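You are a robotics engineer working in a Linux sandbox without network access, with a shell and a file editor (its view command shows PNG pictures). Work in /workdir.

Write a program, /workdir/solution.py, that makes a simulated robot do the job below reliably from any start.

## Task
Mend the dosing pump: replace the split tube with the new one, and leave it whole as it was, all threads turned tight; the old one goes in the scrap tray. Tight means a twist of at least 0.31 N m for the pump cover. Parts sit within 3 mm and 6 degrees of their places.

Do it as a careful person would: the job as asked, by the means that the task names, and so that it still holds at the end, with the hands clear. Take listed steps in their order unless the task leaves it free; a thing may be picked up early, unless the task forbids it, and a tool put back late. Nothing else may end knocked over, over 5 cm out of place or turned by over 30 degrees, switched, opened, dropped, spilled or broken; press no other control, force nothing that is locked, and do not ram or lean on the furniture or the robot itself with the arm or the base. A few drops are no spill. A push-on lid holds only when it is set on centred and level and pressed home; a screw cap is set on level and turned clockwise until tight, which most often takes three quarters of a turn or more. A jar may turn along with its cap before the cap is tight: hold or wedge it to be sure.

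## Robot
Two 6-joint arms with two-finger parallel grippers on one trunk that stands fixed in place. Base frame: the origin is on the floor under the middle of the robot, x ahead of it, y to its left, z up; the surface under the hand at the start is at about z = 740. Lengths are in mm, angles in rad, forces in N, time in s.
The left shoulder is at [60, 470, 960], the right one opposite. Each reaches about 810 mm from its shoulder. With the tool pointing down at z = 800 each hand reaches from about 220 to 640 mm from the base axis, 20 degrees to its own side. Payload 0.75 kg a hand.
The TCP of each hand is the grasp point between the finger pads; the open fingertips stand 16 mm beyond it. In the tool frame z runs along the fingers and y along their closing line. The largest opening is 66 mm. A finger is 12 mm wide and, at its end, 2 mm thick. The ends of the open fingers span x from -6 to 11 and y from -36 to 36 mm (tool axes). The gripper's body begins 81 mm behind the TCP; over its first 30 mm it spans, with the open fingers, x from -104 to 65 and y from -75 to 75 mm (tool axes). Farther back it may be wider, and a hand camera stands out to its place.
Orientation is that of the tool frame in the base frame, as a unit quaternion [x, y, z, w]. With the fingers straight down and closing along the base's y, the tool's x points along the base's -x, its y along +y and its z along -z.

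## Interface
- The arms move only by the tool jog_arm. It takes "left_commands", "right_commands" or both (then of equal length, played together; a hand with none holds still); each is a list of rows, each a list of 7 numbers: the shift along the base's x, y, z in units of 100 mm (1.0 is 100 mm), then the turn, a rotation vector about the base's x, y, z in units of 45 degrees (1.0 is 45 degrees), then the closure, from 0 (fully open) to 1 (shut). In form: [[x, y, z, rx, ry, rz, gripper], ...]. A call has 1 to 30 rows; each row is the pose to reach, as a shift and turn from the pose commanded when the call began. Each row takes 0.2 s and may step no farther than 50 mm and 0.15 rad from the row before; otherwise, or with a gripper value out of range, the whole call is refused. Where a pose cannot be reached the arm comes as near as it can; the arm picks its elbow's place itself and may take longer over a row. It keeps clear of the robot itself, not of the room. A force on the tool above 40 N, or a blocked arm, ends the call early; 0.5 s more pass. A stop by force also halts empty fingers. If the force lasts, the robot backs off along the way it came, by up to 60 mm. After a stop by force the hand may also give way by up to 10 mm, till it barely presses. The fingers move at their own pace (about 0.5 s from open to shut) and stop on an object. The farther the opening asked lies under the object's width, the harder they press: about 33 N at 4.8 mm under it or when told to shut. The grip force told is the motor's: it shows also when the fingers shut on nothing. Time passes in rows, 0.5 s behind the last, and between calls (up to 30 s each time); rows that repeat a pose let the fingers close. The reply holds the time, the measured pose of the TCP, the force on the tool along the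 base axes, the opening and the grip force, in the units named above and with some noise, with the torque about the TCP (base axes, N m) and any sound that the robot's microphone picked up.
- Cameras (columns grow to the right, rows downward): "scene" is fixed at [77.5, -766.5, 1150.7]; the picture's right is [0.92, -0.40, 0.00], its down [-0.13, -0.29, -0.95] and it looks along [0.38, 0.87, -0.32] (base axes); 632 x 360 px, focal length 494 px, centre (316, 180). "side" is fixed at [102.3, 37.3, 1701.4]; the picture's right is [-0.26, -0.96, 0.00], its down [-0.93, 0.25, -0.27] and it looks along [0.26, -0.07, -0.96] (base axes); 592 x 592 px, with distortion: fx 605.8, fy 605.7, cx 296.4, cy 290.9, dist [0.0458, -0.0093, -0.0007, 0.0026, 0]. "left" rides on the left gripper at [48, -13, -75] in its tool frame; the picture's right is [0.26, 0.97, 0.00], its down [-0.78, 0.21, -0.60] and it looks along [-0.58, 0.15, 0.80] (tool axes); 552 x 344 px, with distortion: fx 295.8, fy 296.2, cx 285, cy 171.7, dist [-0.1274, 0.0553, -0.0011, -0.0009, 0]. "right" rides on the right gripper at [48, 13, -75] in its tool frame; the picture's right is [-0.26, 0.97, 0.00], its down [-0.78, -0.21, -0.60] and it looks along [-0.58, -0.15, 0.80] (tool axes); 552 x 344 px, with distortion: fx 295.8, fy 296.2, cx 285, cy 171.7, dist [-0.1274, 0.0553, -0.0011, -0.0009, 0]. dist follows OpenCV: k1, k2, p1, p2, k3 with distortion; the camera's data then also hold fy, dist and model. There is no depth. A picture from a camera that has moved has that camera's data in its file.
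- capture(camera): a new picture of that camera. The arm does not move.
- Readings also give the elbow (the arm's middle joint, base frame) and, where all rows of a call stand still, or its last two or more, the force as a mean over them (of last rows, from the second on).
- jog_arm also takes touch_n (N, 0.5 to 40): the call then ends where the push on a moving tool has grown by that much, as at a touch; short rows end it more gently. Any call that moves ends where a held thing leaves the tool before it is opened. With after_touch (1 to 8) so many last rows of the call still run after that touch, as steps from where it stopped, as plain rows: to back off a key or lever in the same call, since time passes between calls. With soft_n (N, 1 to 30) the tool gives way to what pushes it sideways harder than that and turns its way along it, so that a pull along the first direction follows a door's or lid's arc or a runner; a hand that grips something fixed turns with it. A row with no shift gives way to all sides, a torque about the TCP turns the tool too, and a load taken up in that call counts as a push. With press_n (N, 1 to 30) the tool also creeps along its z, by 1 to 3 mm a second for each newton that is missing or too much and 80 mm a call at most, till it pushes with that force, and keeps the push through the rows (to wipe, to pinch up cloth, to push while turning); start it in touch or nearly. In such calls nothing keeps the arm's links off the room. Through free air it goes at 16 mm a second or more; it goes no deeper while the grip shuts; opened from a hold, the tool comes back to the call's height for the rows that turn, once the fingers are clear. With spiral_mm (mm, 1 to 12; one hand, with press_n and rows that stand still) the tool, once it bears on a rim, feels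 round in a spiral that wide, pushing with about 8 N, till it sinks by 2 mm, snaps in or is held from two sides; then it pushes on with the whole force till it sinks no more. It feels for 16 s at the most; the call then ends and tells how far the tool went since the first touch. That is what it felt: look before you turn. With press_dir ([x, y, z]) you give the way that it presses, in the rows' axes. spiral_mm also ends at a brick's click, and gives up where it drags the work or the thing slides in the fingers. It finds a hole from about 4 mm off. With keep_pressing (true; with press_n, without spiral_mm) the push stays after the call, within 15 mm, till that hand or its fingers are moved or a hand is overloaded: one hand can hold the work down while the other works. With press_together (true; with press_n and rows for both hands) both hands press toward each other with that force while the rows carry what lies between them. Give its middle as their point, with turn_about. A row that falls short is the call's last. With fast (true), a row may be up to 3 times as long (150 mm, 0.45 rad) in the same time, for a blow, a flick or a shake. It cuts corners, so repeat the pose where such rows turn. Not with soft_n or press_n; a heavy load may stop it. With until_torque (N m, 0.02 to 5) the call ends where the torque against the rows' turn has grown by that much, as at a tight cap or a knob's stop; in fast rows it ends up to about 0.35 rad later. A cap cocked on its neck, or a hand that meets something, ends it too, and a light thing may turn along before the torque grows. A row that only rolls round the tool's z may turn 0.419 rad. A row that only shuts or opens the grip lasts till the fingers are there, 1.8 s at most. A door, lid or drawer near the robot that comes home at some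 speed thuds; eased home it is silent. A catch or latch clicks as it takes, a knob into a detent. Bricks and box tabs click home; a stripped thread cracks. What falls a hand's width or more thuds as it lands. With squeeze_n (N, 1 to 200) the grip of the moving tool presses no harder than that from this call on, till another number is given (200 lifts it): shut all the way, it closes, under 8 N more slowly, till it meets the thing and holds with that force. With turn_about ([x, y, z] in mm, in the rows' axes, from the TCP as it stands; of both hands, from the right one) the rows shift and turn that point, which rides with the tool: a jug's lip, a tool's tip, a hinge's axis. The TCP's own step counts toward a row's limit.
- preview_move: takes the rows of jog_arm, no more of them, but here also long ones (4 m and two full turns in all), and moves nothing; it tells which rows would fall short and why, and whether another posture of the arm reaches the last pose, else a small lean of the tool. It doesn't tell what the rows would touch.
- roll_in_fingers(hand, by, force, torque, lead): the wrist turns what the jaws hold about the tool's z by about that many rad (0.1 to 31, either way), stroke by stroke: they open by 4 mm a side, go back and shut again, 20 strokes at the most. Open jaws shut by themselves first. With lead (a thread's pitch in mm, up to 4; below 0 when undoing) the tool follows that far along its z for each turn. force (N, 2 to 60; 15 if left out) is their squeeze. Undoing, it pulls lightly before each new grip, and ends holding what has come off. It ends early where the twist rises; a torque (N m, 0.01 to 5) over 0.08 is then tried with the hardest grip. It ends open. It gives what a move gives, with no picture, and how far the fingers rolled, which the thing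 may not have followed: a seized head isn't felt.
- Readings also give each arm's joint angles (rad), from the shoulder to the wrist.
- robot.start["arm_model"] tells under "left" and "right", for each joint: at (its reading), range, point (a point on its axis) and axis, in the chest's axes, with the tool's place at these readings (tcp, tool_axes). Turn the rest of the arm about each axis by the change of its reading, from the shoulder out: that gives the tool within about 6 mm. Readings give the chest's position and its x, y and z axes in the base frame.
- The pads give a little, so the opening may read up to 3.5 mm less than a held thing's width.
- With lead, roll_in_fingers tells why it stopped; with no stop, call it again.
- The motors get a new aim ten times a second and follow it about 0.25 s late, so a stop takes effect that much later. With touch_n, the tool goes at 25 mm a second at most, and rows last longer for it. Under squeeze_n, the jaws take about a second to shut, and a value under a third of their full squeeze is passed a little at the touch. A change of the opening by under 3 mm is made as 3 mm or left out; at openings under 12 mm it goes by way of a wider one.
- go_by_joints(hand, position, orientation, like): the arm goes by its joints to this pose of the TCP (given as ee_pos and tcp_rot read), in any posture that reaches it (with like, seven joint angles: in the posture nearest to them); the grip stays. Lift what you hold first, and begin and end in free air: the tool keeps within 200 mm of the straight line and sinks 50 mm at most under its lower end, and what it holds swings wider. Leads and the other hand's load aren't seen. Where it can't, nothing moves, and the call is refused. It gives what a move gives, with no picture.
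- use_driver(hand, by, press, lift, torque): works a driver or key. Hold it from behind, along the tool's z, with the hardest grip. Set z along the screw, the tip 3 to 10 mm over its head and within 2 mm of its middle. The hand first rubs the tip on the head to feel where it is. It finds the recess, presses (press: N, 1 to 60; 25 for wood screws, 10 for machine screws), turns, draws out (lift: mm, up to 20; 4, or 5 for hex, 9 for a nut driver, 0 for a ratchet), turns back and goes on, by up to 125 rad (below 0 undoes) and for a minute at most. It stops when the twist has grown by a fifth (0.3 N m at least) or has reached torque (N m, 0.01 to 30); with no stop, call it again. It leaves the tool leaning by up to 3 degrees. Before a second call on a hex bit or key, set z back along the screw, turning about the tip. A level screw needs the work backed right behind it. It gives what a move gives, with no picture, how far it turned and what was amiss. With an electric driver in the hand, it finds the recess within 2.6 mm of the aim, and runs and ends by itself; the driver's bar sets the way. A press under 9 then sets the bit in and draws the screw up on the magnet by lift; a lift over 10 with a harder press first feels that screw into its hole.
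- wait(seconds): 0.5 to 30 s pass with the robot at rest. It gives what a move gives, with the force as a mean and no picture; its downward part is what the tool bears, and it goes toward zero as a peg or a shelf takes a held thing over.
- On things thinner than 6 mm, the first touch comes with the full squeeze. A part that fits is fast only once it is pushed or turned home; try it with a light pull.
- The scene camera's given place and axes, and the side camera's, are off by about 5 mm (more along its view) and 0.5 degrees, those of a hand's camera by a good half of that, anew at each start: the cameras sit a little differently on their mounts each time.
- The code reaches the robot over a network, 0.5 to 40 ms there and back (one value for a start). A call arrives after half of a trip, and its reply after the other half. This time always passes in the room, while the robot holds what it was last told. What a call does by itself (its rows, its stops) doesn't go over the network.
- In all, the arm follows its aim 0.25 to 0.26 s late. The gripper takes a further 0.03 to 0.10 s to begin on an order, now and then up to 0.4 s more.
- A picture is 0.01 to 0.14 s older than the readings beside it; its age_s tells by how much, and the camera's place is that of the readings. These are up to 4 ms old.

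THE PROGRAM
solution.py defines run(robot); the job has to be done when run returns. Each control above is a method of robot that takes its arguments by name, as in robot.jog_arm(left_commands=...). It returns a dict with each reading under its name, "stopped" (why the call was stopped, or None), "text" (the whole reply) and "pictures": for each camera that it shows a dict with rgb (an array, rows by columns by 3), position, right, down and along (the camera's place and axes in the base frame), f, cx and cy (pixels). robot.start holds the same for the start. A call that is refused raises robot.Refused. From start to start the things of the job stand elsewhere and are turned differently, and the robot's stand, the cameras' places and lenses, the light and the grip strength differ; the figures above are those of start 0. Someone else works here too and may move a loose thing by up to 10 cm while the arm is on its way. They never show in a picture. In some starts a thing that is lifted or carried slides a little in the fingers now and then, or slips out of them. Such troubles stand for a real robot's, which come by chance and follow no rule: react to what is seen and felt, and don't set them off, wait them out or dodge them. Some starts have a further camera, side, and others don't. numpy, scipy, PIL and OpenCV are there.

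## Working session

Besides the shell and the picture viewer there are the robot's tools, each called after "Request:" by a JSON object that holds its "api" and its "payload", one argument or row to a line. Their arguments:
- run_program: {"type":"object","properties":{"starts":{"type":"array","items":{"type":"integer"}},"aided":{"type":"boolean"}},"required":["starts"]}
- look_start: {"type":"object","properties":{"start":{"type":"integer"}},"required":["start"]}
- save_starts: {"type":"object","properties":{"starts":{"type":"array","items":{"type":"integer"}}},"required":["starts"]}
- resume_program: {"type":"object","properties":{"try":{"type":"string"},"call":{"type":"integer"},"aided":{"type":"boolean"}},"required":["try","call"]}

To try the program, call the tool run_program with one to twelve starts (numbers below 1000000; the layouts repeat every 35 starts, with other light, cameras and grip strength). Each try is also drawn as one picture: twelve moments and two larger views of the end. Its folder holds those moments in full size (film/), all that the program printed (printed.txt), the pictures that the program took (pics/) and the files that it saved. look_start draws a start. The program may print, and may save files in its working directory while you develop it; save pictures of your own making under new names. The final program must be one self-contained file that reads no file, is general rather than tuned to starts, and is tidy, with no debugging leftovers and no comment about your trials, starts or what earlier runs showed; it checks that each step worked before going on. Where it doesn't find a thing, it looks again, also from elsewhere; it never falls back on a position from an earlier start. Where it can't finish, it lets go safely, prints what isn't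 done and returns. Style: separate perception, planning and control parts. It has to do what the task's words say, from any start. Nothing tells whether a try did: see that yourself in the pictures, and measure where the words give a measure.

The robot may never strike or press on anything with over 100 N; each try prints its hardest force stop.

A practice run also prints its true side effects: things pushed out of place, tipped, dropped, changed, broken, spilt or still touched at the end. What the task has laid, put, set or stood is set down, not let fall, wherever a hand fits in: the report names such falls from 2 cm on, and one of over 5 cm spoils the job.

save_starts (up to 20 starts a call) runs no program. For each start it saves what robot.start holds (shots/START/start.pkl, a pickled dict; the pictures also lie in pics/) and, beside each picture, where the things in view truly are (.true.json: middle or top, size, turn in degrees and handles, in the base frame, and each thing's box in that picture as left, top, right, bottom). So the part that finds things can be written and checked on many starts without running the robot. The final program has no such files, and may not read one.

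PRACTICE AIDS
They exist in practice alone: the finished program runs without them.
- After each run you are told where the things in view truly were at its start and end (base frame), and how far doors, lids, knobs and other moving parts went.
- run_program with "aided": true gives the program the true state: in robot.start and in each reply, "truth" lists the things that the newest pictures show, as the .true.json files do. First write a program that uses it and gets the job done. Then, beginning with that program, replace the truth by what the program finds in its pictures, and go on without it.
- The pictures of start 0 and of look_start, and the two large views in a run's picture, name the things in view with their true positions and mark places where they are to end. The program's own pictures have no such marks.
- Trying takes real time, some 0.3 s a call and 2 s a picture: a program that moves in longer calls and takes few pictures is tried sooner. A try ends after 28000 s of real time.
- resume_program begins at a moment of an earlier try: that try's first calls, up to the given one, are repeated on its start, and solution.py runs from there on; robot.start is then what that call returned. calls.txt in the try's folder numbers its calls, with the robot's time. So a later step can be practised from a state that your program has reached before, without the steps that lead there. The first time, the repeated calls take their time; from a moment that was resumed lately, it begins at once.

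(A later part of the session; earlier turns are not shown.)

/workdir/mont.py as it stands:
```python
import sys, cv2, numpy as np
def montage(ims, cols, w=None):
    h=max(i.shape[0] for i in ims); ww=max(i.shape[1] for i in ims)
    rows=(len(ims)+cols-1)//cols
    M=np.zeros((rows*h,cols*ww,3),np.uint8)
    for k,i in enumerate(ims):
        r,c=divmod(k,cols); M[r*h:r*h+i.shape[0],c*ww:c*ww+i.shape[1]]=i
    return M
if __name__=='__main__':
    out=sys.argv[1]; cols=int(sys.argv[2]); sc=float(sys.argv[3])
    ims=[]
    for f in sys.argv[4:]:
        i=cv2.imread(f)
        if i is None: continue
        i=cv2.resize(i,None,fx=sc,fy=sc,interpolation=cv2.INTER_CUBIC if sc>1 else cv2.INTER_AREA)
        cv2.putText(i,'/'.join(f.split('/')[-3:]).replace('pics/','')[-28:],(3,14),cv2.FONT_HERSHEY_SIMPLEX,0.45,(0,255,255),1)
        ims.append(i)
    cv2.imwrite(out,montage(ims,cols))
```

View /workdir/v/m1.png

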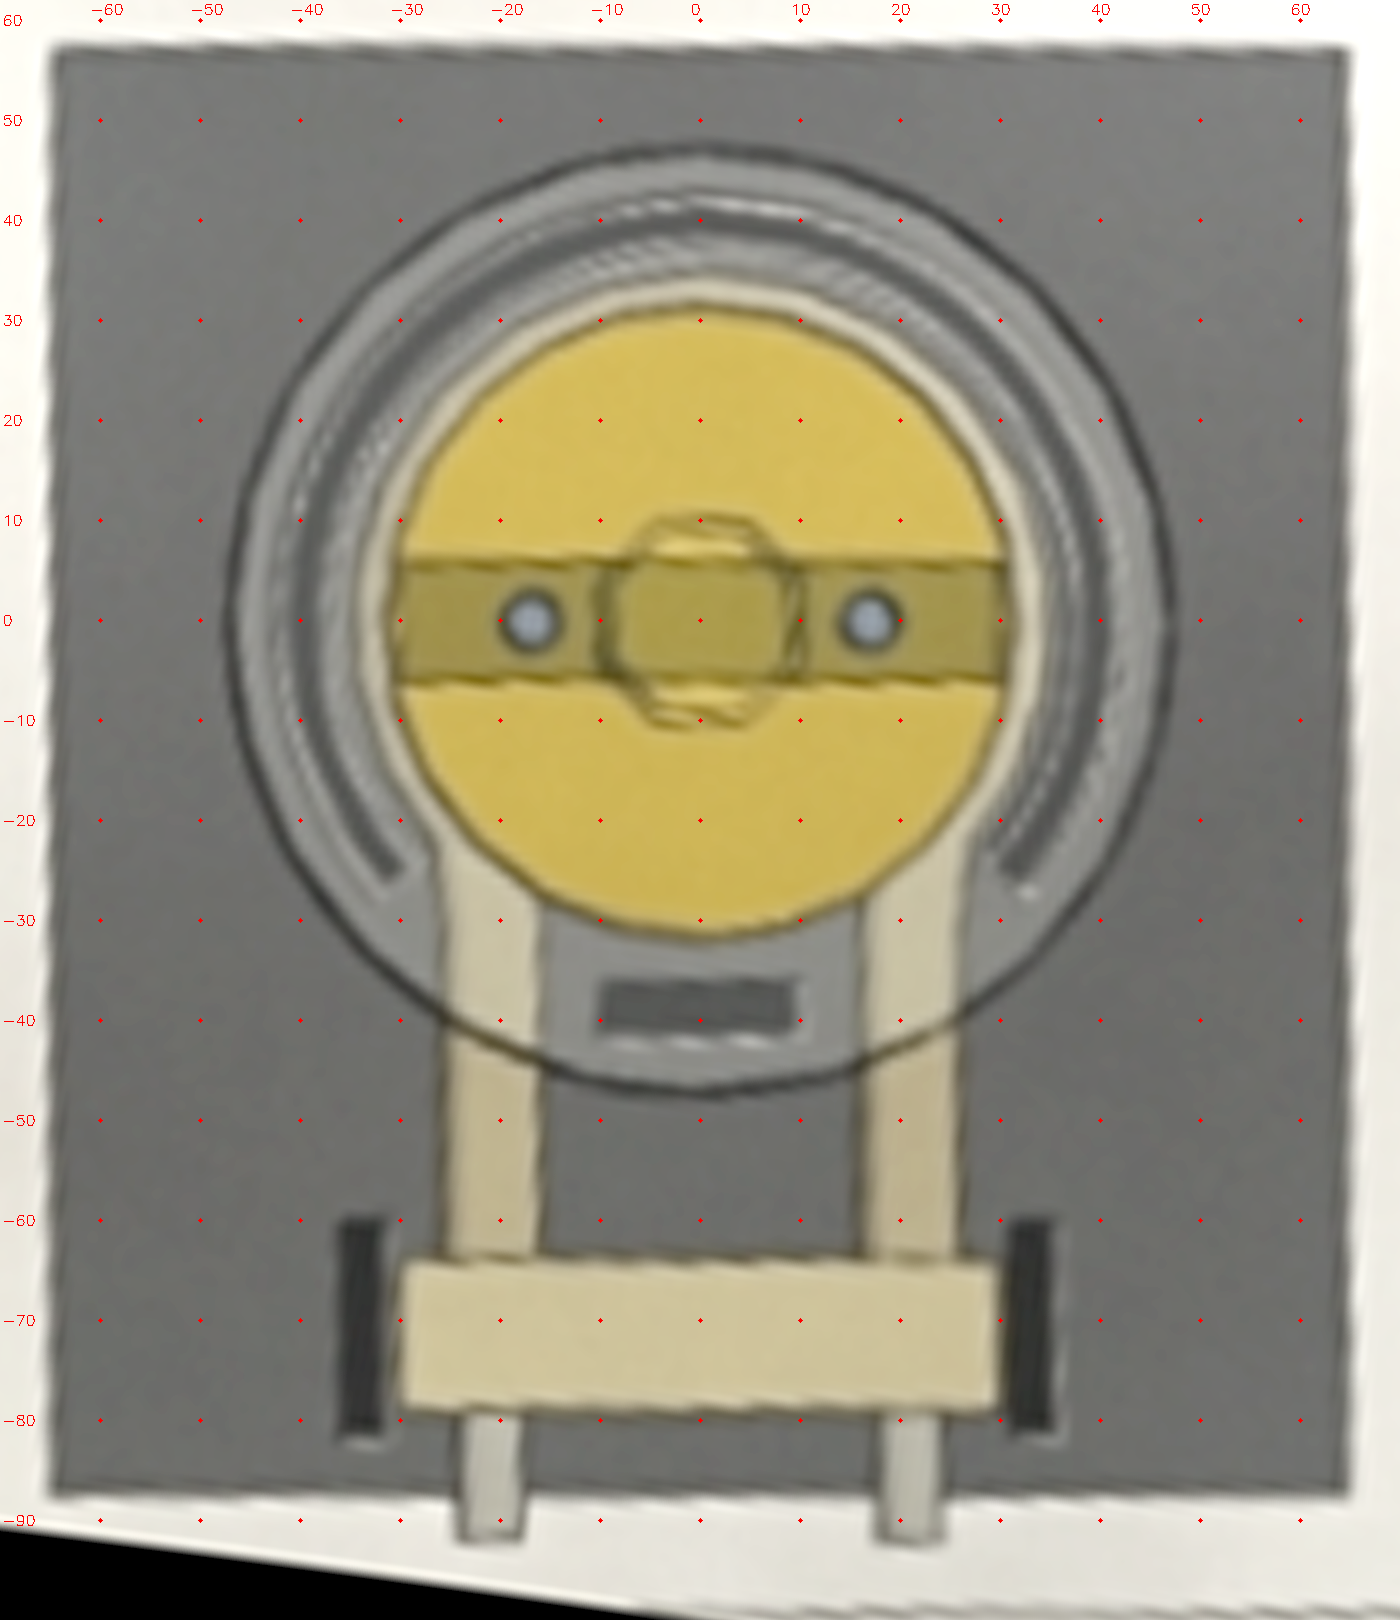

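```bash
cd /workdir; mkdir -p exp; cat > exp/head.py <<'E'
import numpy as np, time, pickle
from scipy.spatial.transform import Rotation as Rot
np.set_printoptions(suppress=True,precision=2,linewidth=200)
DOWN=Rot.from_quat([0,1,0,0])
def E(s,a): return Rot.from_euler(s,a,degrees=True)
class X:
    def __init__(s,robot):
        s.robot=robot; s.r=robot.start; s.log=[]; s.g={'left':0,'right':0}
    def pose(s,h):
        return np.array(s.r[h+'_ee_pos']),Rot.from_quat(s.r[h+'_tcp_rot'])
    def show(s,h,tag=''):
        p,R=s.pose(h); r=s.r
        print(tag,'t',r['time_s'],p,np.degrees((R*DOWN.inv()).as_rotvec()),'F',r[h+'_ft_force'],'M',r[h+'_moment'],'w',r[h+'_width'],r[h+'_gripper_force'],r['stopped'])
        extra=[l for l in r['text'].split('\n') if not l.startswith(('left_','right_','chest','time_s','left joints','right joints'))]
        if extra: print('    ',extra)
    def rel(s,h,d,rv=(0,0,0),g=None,n=None,hold=1,tag='rel',**k):
        if g is not None: s.g[h]=g
        d=np.array(d,float); rv=np.array(rv,float)
        n=n or int(max(1,np.ceil(np.linalg.norm(d)/30),np.ceil(np.linalg.norm(rv)/0.12)))
        rows=[list(d*(i+1)/n/100)+list(rv*(i+1)/n/(np.pi/4))+[s.g[h]] for i in range(n)]
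        s.r=s.robot.jog_arm(**{h+'_commands':rows+[rows[-1]]*hold},**k)
        if tag: s.show(h,f'{tag} {d} {np.degrees(rv)}')
    def move(s,h,p,R,g=None,it=2,**k):
        for i in range(it):
            p0,R0=s.pose(h); s.rel(h,np.array(p)-p0,(R*R0.inv()).as_rotvec(),g,tag=None,**k)
        p1,R1=s.pose(h)
        print('move',h,np.array(p),'err',p1-p,np.degrees((R1*R.inv()).as_rotvec()),s.r['stopped'],s.r[h+'_ft_force'])
    def cap(s,h):
        r=s.robot.capture(camera=h); s.log.append((h,{k:v for k,v in s.r.items() if k!='pictures'},r['pictures'][h],r.get('truth')))
        return r['pictures'][h]
    def save(s): pickle.dump(s.log,open('log.pkl','wb'))
E
cat exp/head.py - > solution.py <<'E'
def run(robot):
    x=X(robot)
    x.move('right',[300,-330,1050],DOWN)
    for h,p in [('left',[420,110,850])]:
        x.move(h,[350,250,1080],E('z',45)*E('y',-40)*DOWN)
        x.move(h,[400,400,1100],E('z',45)*E('y',-50)*DOWN)
        for g in [0,0.25,0.5,0.7,0.82,1.0,0]:
            x.rel(h,[0,0,0],g=g,hold=4); x.cap(h)
    h='right'
    x.move(h,[400,-200,1100],E('y',-50)*DOWN)
    x.move(h,[500,-100,1150],E('z',20)*E('y',-55)*DOWN)
    for g in [0,0.25,0.5,0.7,0.82,1.0,0]:
        x.rel(h,[0,0,0],g=g,hold=4); x.cap(h)
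    x.move(h,[370,-100,1000],DOWN)
    x.move(h,[370,-15,910],DOWN)
    for ax in range(3):
        for sg in (1,-1):
            for i in range(8):
                d=np.zeros(3); d[ax]=sg*(1 if ax<2 else -1); x.rel(h,d)
    x.save()
E
```

```text
(no output)
```

Request:
{"api": "run_program", "payload": {
  "starts": [0],
  "aided": true
}}

```text
start 0: the program ran to its end; ended at 91 s after 90 calls; force stops 0; side effects: none; picture: runs/005_start0/film.png
truly, at the start (base frame, mm): dosing pump middle [355.0, -15.0, 789.0], turned -91.0 degrees; new tube middle [329.0, 113.0, 760.0], turned -88.0 degrees; pump rotor middle [370.0, -15.0, 825.0], turned -91.0 degrees; pump cover middle [370.0, -15.0, 849.0], turned -91.0 degrees; split tube middle [342.0, -14.0, 822.0], turned -91.0 degrees; scrap tray top [397.0, -193.0, 749.0], turned -88.0 degrees; service tray middle [402.0, -45.0, 748.0], turned -88.0 degrees; scrap tray middle [397.0, -193.0, 760.0], turned -88.0 degrees
truly, at the end (base frame, mm): dosing pump middle [355.0, -15.0, 789.0], turned -91.0 degrees; new tube middle [329.0, 113.0, 760.0], turned -88.0 degrees; pump rotor middle [370.0, -15.0, 825.0], turned -91.0 degrees; pump cover middle [370.0, -15.0, 849.0], turned -91.0 degrees; split tube middle [342.0, -14.0, 822.0], turned -91.0 degrees; scrap tray top [397.0, -193.0, 749.0], turned -88.0 degrees; service tray middle [402.0, -45.0, 748.0], turned -88.0 degrees; scrap tray middle [397.0, -193.0, 760.0], turned -88.0 degrees; pump leaflet middle [710.0, -104.0, 873.0], turned -96.0 degrees
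. 0.] t 74.0 [369.3 -10.6 899.7] [-0.69  0.46  0.23] F [10.5, 15.0, 0.9] M [-0.11, 0.1, 0.02] w 66.0 0.1 None
rel [ 0. -1.  0.] [0. 0. 0.] t 75.0 [368.7 -11.3 897.9] [-0.8   0.46  0.23] F [10.4, 16.1, -0.4] M [-0.07, 0.14, 0.0] w 66.0 0.0 None
rel [ 0. -1.  0.] [0. 0. 0.] t 75.9 [368.  -12.4 898. ] [-0.8   0.34  0.23] F [9.9, 16.4, 0.4] M [-0.05, 0.13, -0.07] w 66.0 0.1 None
rel [ 0.  0. -1.] [0. 0. 0.] t 76.8 [368.  -12.4 898. ] [-0.8   0.34  0.23] F [10.5, 15.5, -0.1] M [-0.07, 0.11, -0.02] w 66.0 0.1 None
rel [ 0.  0. -1.] [0. 0. 0.] t 77.8 [367.9 -12.5 897.2] [-0.8   0.34  0.23] F [9.9, 15.4, -0.3] M [-0.06, 0.06, -0.01] w 66.0 0.0 None
rel [ 0.  0. -1.] [0. 0. 0.] t 78.7 [367.8 -12.3 896.3] [-0.8   0.34  0.23] F [9.9, 15.8, -0.3] M [-0.06, 0.11, -0.06] w 66.0 0.0 None
rel [ 0.  0. -1.] [0. 0. 0.] t 79.6 [368.  -12.7 895. ] [-0.8   0.34  0.23] F [9.7, 15.1, 0.2] M [-0.09, 0.12, -0.06] w 66.0 0.1 None
rel [ 0.  0. -1.] [0. 0. 0.] t 80.5 [367.6 -12.5 894. ] [-0.69  0.34  0.23] F [10.3, 15.9, 0.4] M [-0.06, 0.09, -0.07] w 66.0 0.2 None
rel [ 0.  0. -1.] [0. 0. 0.] t 81.5 [367.6 -12.5 894. ] [-0.69  0.34  0.23] F [4.2, 7.5, -1.2] M [0.0, 0.06, -0.05] w 66.0 0.1 None
rel [ 0.  0. -1.] [0. 0. 0.] t 82.4 [367.8 -12.2 894. ] [-0.69  0.34  0.23] F [5.9, 9.1, -0.2] M [-0.02, 0.07, -0.06] w 66.0 0.0 None
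rel [ 0.  0. -1.] [0. 0. 0.] t 83.3 [368.2 -12.4 892.5] [-0.57  0.34  0.23] F [8.8, 14.1, -1.3] M [-0.11, 0.09, -0.04] w 66.0 0.1 None
rel [0. 0. 1.] [0. 0. 0.] t 84.3 [368.2 -12.4 892.5] [-0.57  0.34  0.23] F [7.3, 11.7, 0.5] M [0.0, 0.02, -0.03] w 66.0 0.0 None
rel [0. 0. 1.] [0. 0. 0.] t 85.2 [368.1 -12.6 892.5] [-0.69  0.46  0.23] F [6.9, 9.8, -1.9] M [0.11, -0.02, -0.09] w 66.0 0.1 None
rel [0. 0. 1.] [0. 0. 0.] t 86.1 [368.  -12.8 892.5] [-0.69  0.46  0.23] F [6.7, 9.6, -1.8] M [0.14, -0.03, -0.05] w 66.0 0.1 None
rel [0. 0. 1.] [0. 0. 0.] t 87.1 [367.1 -13.7 892.6] [-1.03  0.57  0.23] F [0.2, 0.2, -3.6] M [0.12, -0.04, -0.06] w 66.0 0.0 None
rel [0. 0. 1.] [0. 0. 0.] t 88.0 [367.  -13.8 892.6] [-1.03  0.57  0.23] F [1.4, 1.6, -3.5] M [0.16, -0.03, -0.03] w 66.0 0.0 None
rel [0. 0. 1.] [0. 0. 0.] t 88.9 [366.8 -14.2 893. ] [-1.03  0.69  0.23] F [0.4, 0.6, -3.6] M [0.13, -0.02, -0.04] w 66.0 0.0 None
rel [0. 0. 1.] [0. 0. 0.] t 89.8 [366.6 -14.5 894.4] [-1.15  0.69  0.23] F [-0.7, -0.3, -4.5] M [0.11, 0.0, -0.09] w 66.0 0.2 None
rel [0. 0. 1.] [0. 0. 0.] t 90.8 [366.7 -14.3 895.4] [-1.03  0.69  0.23] F [3.2, 5.8, -4.1] M [0.16, -0.03, -0.09] w 66.0 0.1 None
```

```bash
cd /workdir; cut -c1-150 runs/005_start0/printed.txt | head -64; F=(runs/005_start0/pics/*left.png); G=(runs/005_start0/pics/*right.png); python3 mont.py v/m1.png 3 1.15 ${F[@]:1:6} ${G[@]:1:6}
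```

```text
move right [ 300 -330 1050] err [ 0.5  0.3 -0.1] [ 0.34 -0.23  0.34] None [4.9, 3.5, 3.0]
move left [ 350  250 1080] err [-0.2 -1.1  1.1] [-0.14 -0.06  0.11] None [5.0, -7.3, 2.4]
move left [ 400  400 1100] err [-0.4  2.   1.3] [ 0.19 -0.   -0.02] None [3.6, -2.6, 1.6]
rel [0. 0. 0.] [0. 0. 0.] t 10.7 [ 399.6  402.1 1101.3] [ 19.77 -47.41  41.96] F [3.9, -1.6, 1.3] M [-0.1, 0.01, -0.14] w 66.0 0.1 None
rel [0. 0. 0.] [0. 0. 0.] t 12.5 [ 399.5  402.  1100.2] [ 19.65 -47.42  41.96] F [7.2, -4.1, 2.8] M [0.07, 0.17, 0.04] w 50.0 0.0 None
rel [0. 0. 0.] [0. 0. 0.] t 14.3 [ 399.9  402.5 1100.7] [ 19.76 -47.77  42.07] F [2.8, -2.3, 0.6] M [-0.02, -0.1, -0.06] w 33.0 0.1 None
rel [0. 0. 0.] [0. 0. 0.] t 16.0 [ 399.8  402.4 1100.6] [ 19.65 -47.67  42.09] F [3.3, -1.9, 0.6] M [-0.02, -0.15, -0.09] w 20.0 0.1 None
rel [0. 0. 0.] [0. 0. 0.] t 17.8 [ 399.8  402.4 1100.5] [ 19.65 -47.67  42.09] F [3.2, -2.2, -0.4] M [-0.02, -0.12, -0.05] w 12.0 0.0 None
rel [0. 0. 0.] [0. 0. 0.] t 19.5 [ 399.7  402.3 1100.4] [ 19.66 -47.56  42.1 ] F [2.7, -2.0, -0.5] M [0.0, -0.16, -0.05] w 0.0 25.6 None
rel [0. 0. 0.] [0. 0. 0.] t 21.5 [ 399.6  402.2 1100.3] [ 19.52 -47.52  42.07] F [2.6, -1.6, 0.2] M [-0.02, -0.14, -0.08] w 66.0 0.0 None
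move right [ 400 -200 1100] err [-0.3  1.5 -0.7] [-0.04 -0.16  0.36] None [-3.3, -3.8, -3.0]
move right [ 500 -100 1150] err [ 0.8  2.  -3.6] [0.09 0.53 0.08] None [-4.3, -3.3, -3.9]
rel [0. 0. 0.] [0. 0. 0.] t 29.1 [ 500.8  -98.  1146.4] [  9.8  -53.91  18.41] F [-4.3, -3.8, -4.9] M [0.14, -0.05, -0.03] w 66.0 0.1 None
rel [0. 0. 0.] [0. 0. 0.] t 30.8 [ 501.9  -99.4 1146.5] [  9.33 -54.07  18.54] F [-4.5, -4.5, -4.7] M [0.09, -0.05, 0.06] w 50.0 0.1 None
rel [0. 0. 0.] [0. 0. 0.] t 32.6 [ 502.1  -99.2 1146.9] [  9.34 -54.22  18.55] F [0.9, 0.4, 0.3] M [-0.12, 0.16, -0.05] w 33.0 0.1 None
rel [0. 0. 0.] [0. 0. 0.] t 34.4 [ 501.2  -98.7 1146.7] [  9.69 -54.06  18.42] F [-2.9, -0.2, -1.5] M [-0.13, 0.07, -0.1] w 20.0 0.0 None
rel [0. 0. 0.] [0. 0. 0.] t 35.9 [ 501.5  -98.4 1147.2] [  9.69 -54.21  18.55] F [0.1, 0.5, 0.0] M [-0.12, 0.15, -0.04] w 12.0 0.0 None
rel [0. 0. 0.] [0. 0. 0.] t 37.7 [ 501.9  -98.7 1147.3] [  9.57 -54.22  18.55] F [-0.2, -0.2, -0.8] M [0.2, 0.0, 0.05] w 0.0 25.2 None
rel [0. 0. 0.] [0. 0. 0.] t 39.6 [ 501.8  -99.5 1146.3] [  9.33 -54.17  18.53] F [-3.8, -5.0, -4.5] M [0.01, -0.12, 0.13] w 66.0 0.0 None
move right [ 370 -100 1000] err [-0.2 -0.2  1.3] [ 0.11 -0.11 -0.69] None [-2.9, -1.7, 1.8]
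move right [370 -15 910] err [ 1.  -0.2 -0.2] [-0.11  0.    0.23] None [-6.1, -10.3, -0.8]
rel [1. 0. 0.] [0. 0. 0.] t 46.8 [371.  -15.1 909.9] [-0.11  0.    0.23] F [-7.8, -12.3, -0.9] M [0.02, 0.04, 0.06] w 66.0 0.1 None
rel [1. 0. 0.] [0. 0. 0.] t 47.8 [371.  -15.1 909.9] [-0.11  0.    0.23] F [-8.8, -12.0, -2.2] M [0.03, 0.02, 0.09] w 66.0 0.0 None
rel [1. 0. 0.] [0. 0. 0.] t 48.7 [372.2 -13.5 910.3] [ 0.11 -0.11  0.23] F [-8.1, -11.5, -1.4] M [0.11, -0.02, 0.03] w 66.0 0.1 None
rel [1. 0. 0.] [0. 0. 0.] t 49.6 [372.3 -13.5 910.7] [ 0.11 -0.11  0.23] F [-9.0, -13.2, -1.7] M [0.13, -0.03, -0.03] w 66.0 0.1 None
rel [1. 0. 0.] [0. 0. 0.] t 50.5 [372.9 -12.4 910. ] [ 0.11 -0.11  0.23] F [-8.4, -13.3, -1.7] M [0.11, -0.02, -0.02] w 66.0 0.0 None
rel [1. 0. 0.] [0. 0. 0.] t 51.5 [372.9 -12.4 910. ] [ 0.11 -0.11  0.23] F [-4.3, -7.0, -0.7] M [0.06, 0.03, -0.02] w 66.0 0.0 None
rel [1. 0. 0.] [0. 0. 0.] t 52.4 [373.7 -12.2 910.5] [ 0.11 -0.11  0.23] F [-9.4, -13.0, -1.5] M [0.12, -0.03, -0.07] w 66.0 0.1 None
rel [1. 0. 0.] [0. 0. 0.] t 53.3 [375.3 -12.3 909.6] [ 0.   -0.11  0.11] F [-10.1, -13.7, -1.6] M [0.09, -0.05, -0.07] w 66.0 0.1 None
rel [-1.  0.  0.] [0. 0. 0.] t 54.3 [375.3 -12.3 909.6] [ 0.   -0.11  0.11] F [-3.9, -4.4, -0.3] M [-0.02, 0.07, -0.1] w 66.0 0.1 None
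rel [-1.  0.  0.] [0. 0. 0.] t 55.2 [375.3 -12.2 909.6] [ 0.   -0.11  0.11] F [-1.3, -3.1, 0.7] M [-0.04, 0.08, -0.05] w 66.0 0.1 None
rel [-1.  0.  0.] [0. 0. 0.] t 56.1 [374.9 -12.5 907.4] [ 0.   -0.11  0.11] F [4.9, 8.4, 2.3] M [-0.08, 0.08, 0.04] w 66.0 0.1 None
rel [-1.  0.  0.] [0. 0. 0.] t 57.1 [374.9 -12.5 907.4] [ 0.   -0.11  0.11] F [4.9, 7.1, 2.1] M [-0.05, 0.15, -0.01] w 66.0 0.1 None
rel [-1.  0.  0.] [0. 0. 0.] t 58.0 [374.6 -13.3 905.4] [-0.23  0.    0.11] F [7.3, 9.2, 1.6] M [-0.07, 0.12, 0.04] w 66.0 0.0 None
rel [-1.  0.  0.] [0. 0. 0.] t 58.9 [373.9 -14.4 902.4] [-0.34  0.23  0.11] F [9.2, 11.5, 1.1] M [-0.05, 0.11, 0.08] w 66.0 0.1 None
rel [-1.  0.  0.] [0. 0. 0.] t 59.9 [373.9 -14.4 902.3] [-0.34  0.23  0.11] F [8.4, 11.5, 0.7] M [-0.1, 0.14, 0.06] w 66.0 0.0 None
rel [-1.  0.  0.] [0. 0. 0.] t 60.8 [372.5 -14.2 900.6] [-0.57  0.34  0.23] F [10.0, 13.0, 1.1] M [-0.06, 0.08, 0.1] w 66.0 0.1 None
rel [0. 1. 0.] [0. 0. 0.] t 61.7 [371.3 -13.5 900.7] [-0.57  0.34  0.23] F [8.1, 10.4, -0.1] M [-0.01, 0.09, 0.07] w 66.0 0.3 None
rel [0. 1. 0.] [0. 0. 0.] t 62.6 [370.6 -13.7 900.7] [-0.69  0.34  0.23] F [-1.4, -3.7, -2.4] M [0.13, -0.01, 0.07] w 66.0 0.1 None
rel [0. 1. 0.] [0. 0. 0.] t 63.6 [370.6 -13.6 902.1] [-0.57  0.34  0.23] F [-4.0, -5.6, -3.1] M [0.13, -0.04, 0.1] w 66.0 0.0 None
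rel [0. 1. 0.] [0. 0. 0.] t 64.5 [370.8 -11.6 905.8] [-0.34  0.11  0.23] F [-7.5, -9.5, -3.1] M [0.14, -0.05, 0.12] w 66.0 0.2 None
rel [0. 1. 0.] [0. 0. 0.] t 65.5 [370.8 -11.6 905.8] [-0.34  0.11  0.23] F [-6.1, -10.5, -2.8] M [0.12, -0.04, 0.1] w 66.0 0.1 None
rel [0. 1. 0.] [0. 0. 0.] t 66.4 [370.8  -9.8 908.6] [ 0.   -0.11  0.23] F [-8.4, -14.0, -1.9] M [0.08, 0.01, 0.12] w 66.0 0.1 None
rel [0. 1. 0.] [0. 0. 0.] t 67.3 [370.8  -8.3 909.7] [ 0.   -0.11  0.23] F [-8.5, -14.4, -1.9] M [0.16, -0.02, 0.11] w 66.0 0.0 None
rel [0. 1. 0.] [0. 0. 0.] t 68.2 [371.3  -7.9 909.8] [ 0.   -0.11  0.23] F [-9.3, -14.4, -1.9] M [0.13, -0.03, 0.09] w 66.0 0.1 None
rel [ 0. -1.  0.] [0. 0. 0.] t 69.2 [371.3  -7.8 909.9] [ 0.   -0.11  0.23] F [-4.6, -7.0, 0.4] M [0.01, 0.05, 0.11] w 66.0 0.1 None
rel [ 0. -1.  0.] [0. 0. 0.] t 70.1 [371.6  -7.2 909.9] [ 0.23 -0.23  0.23] F [4.6, 5.6, 2.8] M [-0.07, 0.11, 0.05] w 66.0 0.1 None
rel [ 0. -1.  0.] [0. 0. 0.] t 71.2 [370.8  -8.4 905.9] [-0.23  0.    0.23] F [4.5, 6.2, 0.5] M [-0.02, 0.06, 0.05] w 66.0 0.0 None
rel [ 0. -1.  0.] [0. 0. 0.] t 72.2 [370.3  -8.9 904.3] [-0.34  0.11  0.23] F [7.8, 10.0, 1.4] M [-0.04, 0.13, 0.05] w 66.0 0.0 None
rel [ 0. -1.  0.] [0. 0. 0.] t 73.1 [370.2  -9.6 902. ] [-0.34  0.23  0.23] F [8.4, 12.7, 0.7] M [-0.06, 0.11, 0.03] w 66.0 0.0 None
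rel [ 0. -1.  0.] [0. 0. 0.] t 74.0 [369.3 -10.6 899.7] [-0.69  0.46  0.23] F [10.5, 15.0, 0.9] M [-0.11, 0.1, 0.02] w 66.0 0.1 None
rel [ 0. -1.  0.] [0. 0. 0.] t 75.0 [368.7 -11.3 897.9] [-0.8   0.46  0.23] F [10.4, 16.1, -0.4] M [-0.07, 0.14, 0.0] w 66.0 0.0 None
rel [ 0. -1.  0.] [0. 0. 0.] t 75.9 [368.  -12.4 898. ] [-0.8   0.34  0.23] F [9.9, 16.4, 0.4] M [-0.05, 0.13, -0.07] w 66.0 0.1 None
rel [ 0.  0. -1.] [0. 0. 0.] t 76.8 [368.  -12.4 898. ] [-0.8   0.34  0.23] F [10.5, 15.5, -0.1] M [-0.07, 0.11, -0.02] w 66.0 0.1 None
rel [ 0.  0. -1.] [0. 0. 0.] t 77.8 [367.9 -12.5 897.2] [-0.8   0.34  0.23] F [9.9, 15.4, -0.3] M [-0.06, 0.06, -0.01] w 66.0 0.0 None
rel [ 0.  0. -1.] [0. 0. 0.] t 78.7 [367.8 -12.3 896.3] [-0.8   0.34  0.23] F [9.9, 15.8, -0.3] M [-0.06, 0.11, -0.06] w 66.0 0.0 None
rel [ 0.  0. -1.] [0. 0. 0.] t 79.6 [368.  -12.7 895. ] [-0.8   0.34  0.23] F [9.7, 15.1, 0.2] M [-0.09, 0.12, -0.06] w 66.0 0.1 None
rel [ 0.  0. -1.] [0. 0. 0.] t 80.5 [367.6 -12.5 894. ] [-0.69  0.34  0.23] F [10.3, 15.9, 0.4] M [-0.06, 0.09, -0.07] w 66.0 0.2 None
rel [ 0.  0. -1.] [0. 0. 0.] t 81.5 [367.6 -12.5 894. ] [-0.69  0.34  0.23] F [4.2, 7.5, -1.2] M [0.0, 0.06, -0.05] w 66.0 0.1 None
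rel [ 0.  0. -1.] [0. 0. 0.] t 82.4 [367.8 -12.2 894. ] [-0.69  0.34  0.23] F [5.9, 9.1, -0.2] M [-0.02, 0.07, -0.06] w 66.0 0.0 None
rel [ 0.  0. -1.] [0. 0. 0.] t 83.3 [368.2 -12.4 892.5] [-0.57  0.34  0.23] F [8.8, 14.1, -1.3] M [-0.11, 0.09, -0.04] w 66.0 0.1 None
rel [0. 0. 1.] [0. 0. 0.] t 84.3 [368.2 -12.4 892.5] [-0.57  0.34  0.23] F [7.3, 11.7, 0.5] M [0.0, 0.02, -0.03] w 66.0 0.0 None
rel [0. 0. 1.] [0. 0. 0.] t 85.2 [368.1 -12.6 892.5] [-0.69  0.46  0.23] F [6.9, 9.8, -1.9] M [0.11, -0.02, -0.09] w 66.0 0.1 None
rel [0. 0. 1.] [0. 0. 0.] t 86.1 [368.  -12.8 892.5] [-0.69  0.46  0.23] F [6.7, 9.6, -1.8] M [0.14, -0.03, -0.05] w 66.0 0.1 None
```

View /workdir/v/m1.png

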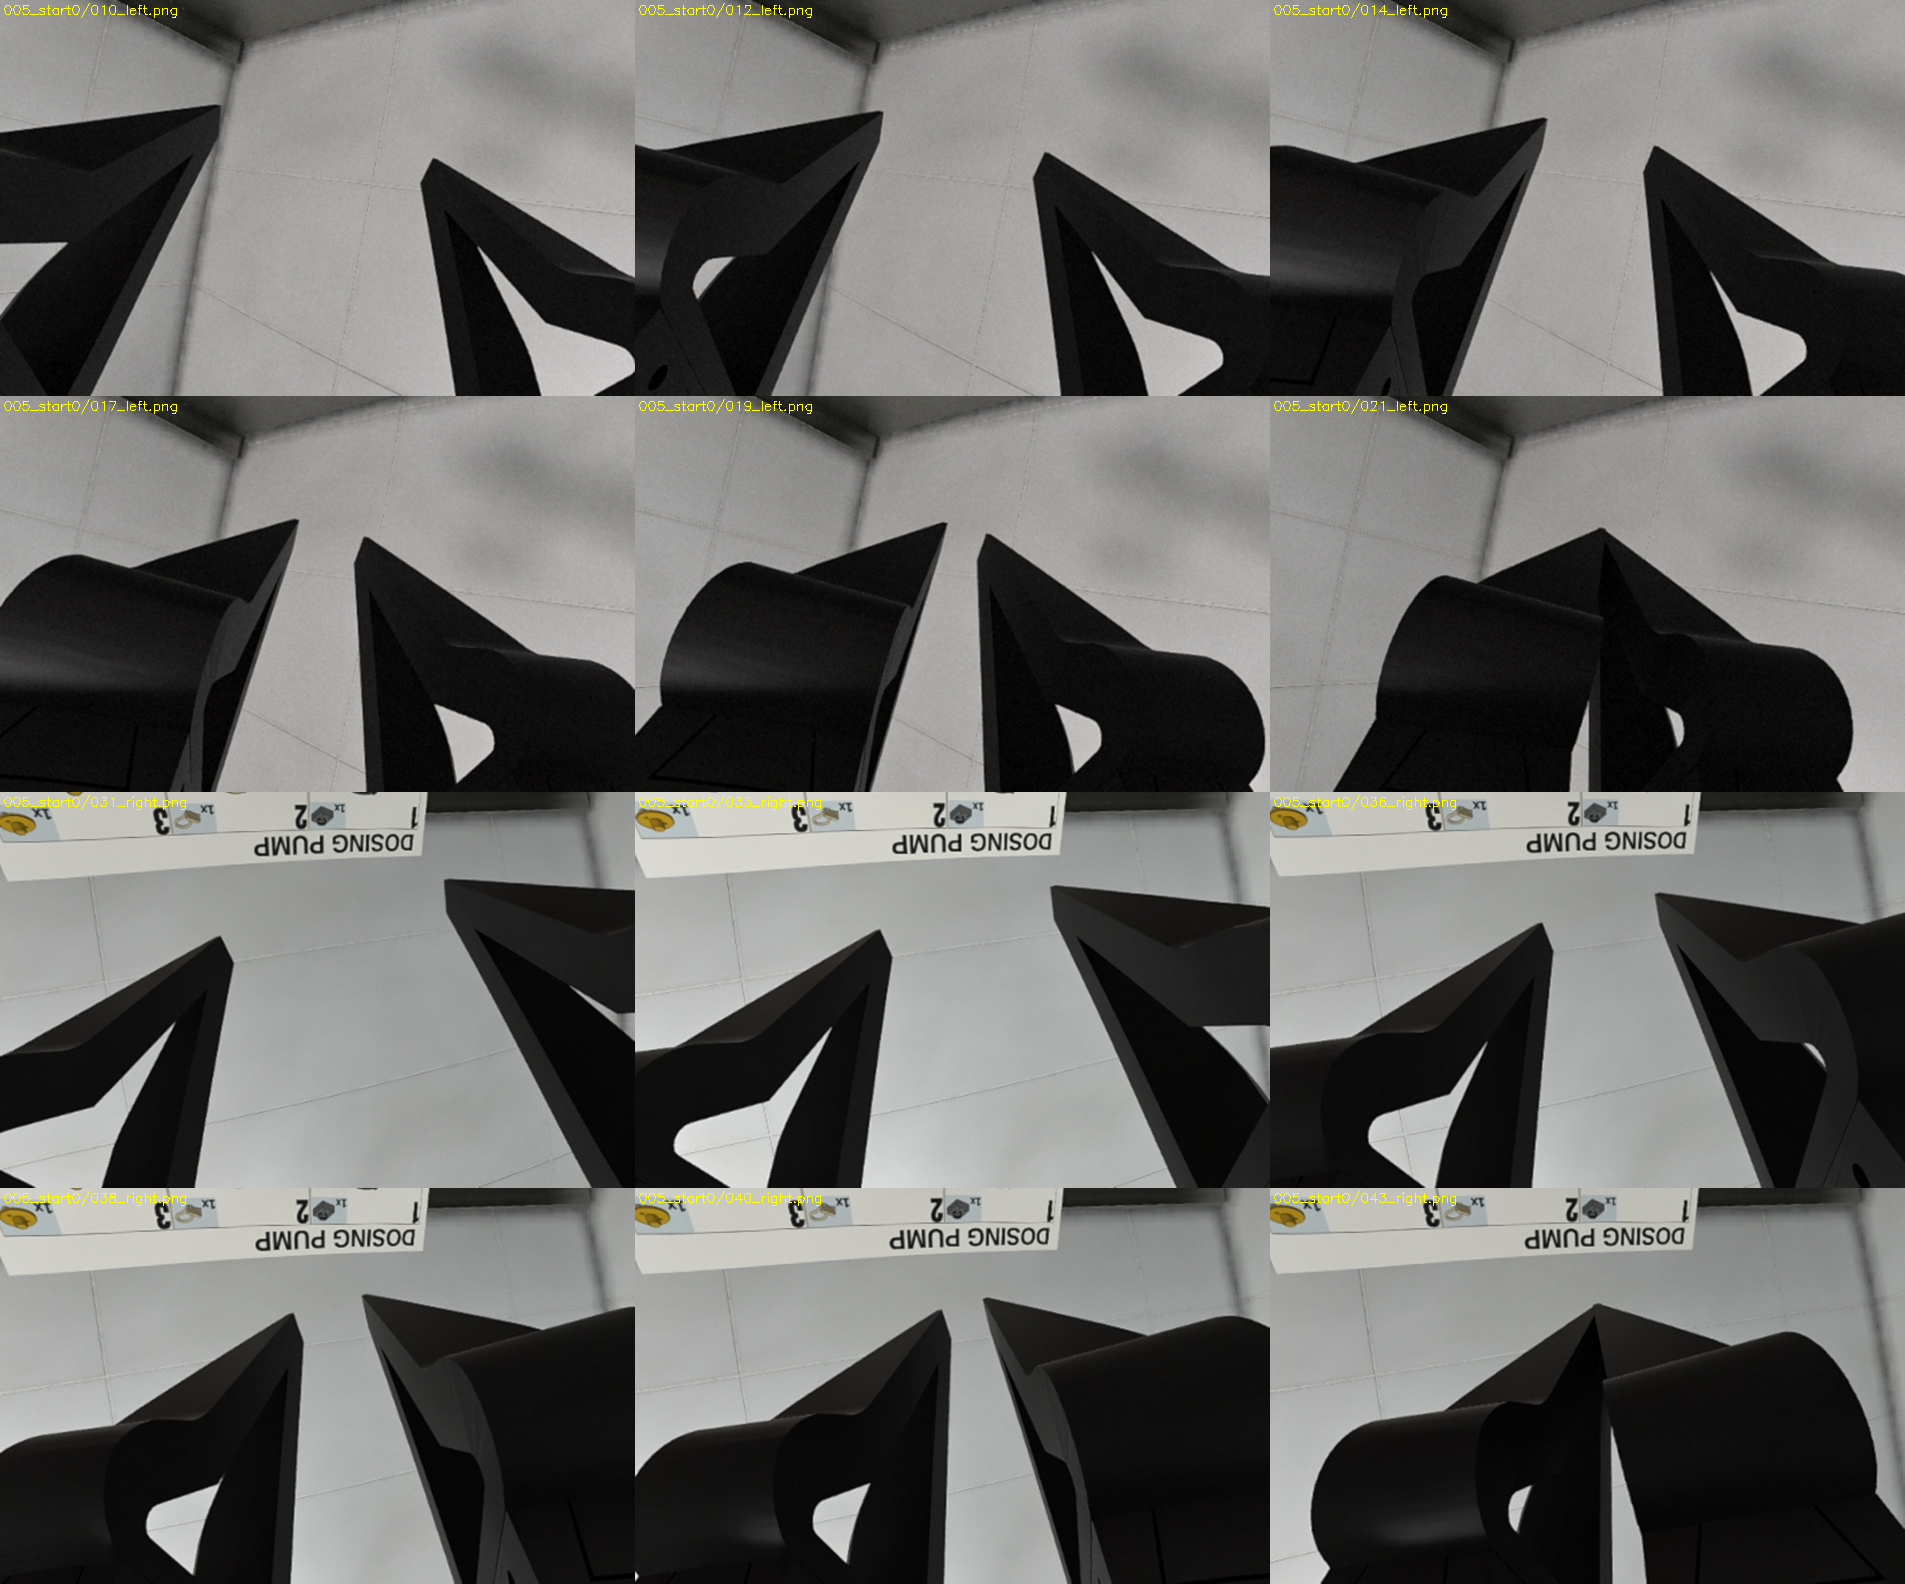

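```bash
cd /workdir; cat > zoom.py <<'E'
import sys,cv2,numpy as np
from mont import montage
# usage: out cols scale  file x y w h ...
out=sys.argv[1]; cols=int(sys.argv[2]); s=float(sys.argv[3]); a=sys.argv[4:]
ims=[]
for k in range(0,len(a),5):
    x,y,w,h=map(int,a[k+1:k+5]); i=cv2.imread(a[k])[y:y+h,x:x+w]
    i=cv2.resize(i,None,fx=s,fy=s,interpolation=cv2.INTER_CUBIC)
    i=np.clip((i/255.)**0.7*280,0,255).astype(np.uint8); ims.append(i)
cv2.imwrite(out,montage(ims,cols))
E
P=runs/004_start0/pics; python3 zoom.py v/m1.png 2 3.4 $P/057_right.png 160 0 280 250 $P/050_right.png 180 30 280 270 $P/039_right.png 170 10 280 270 $P/036_right.png 170 0 280 270
```

```text
(no output)
```

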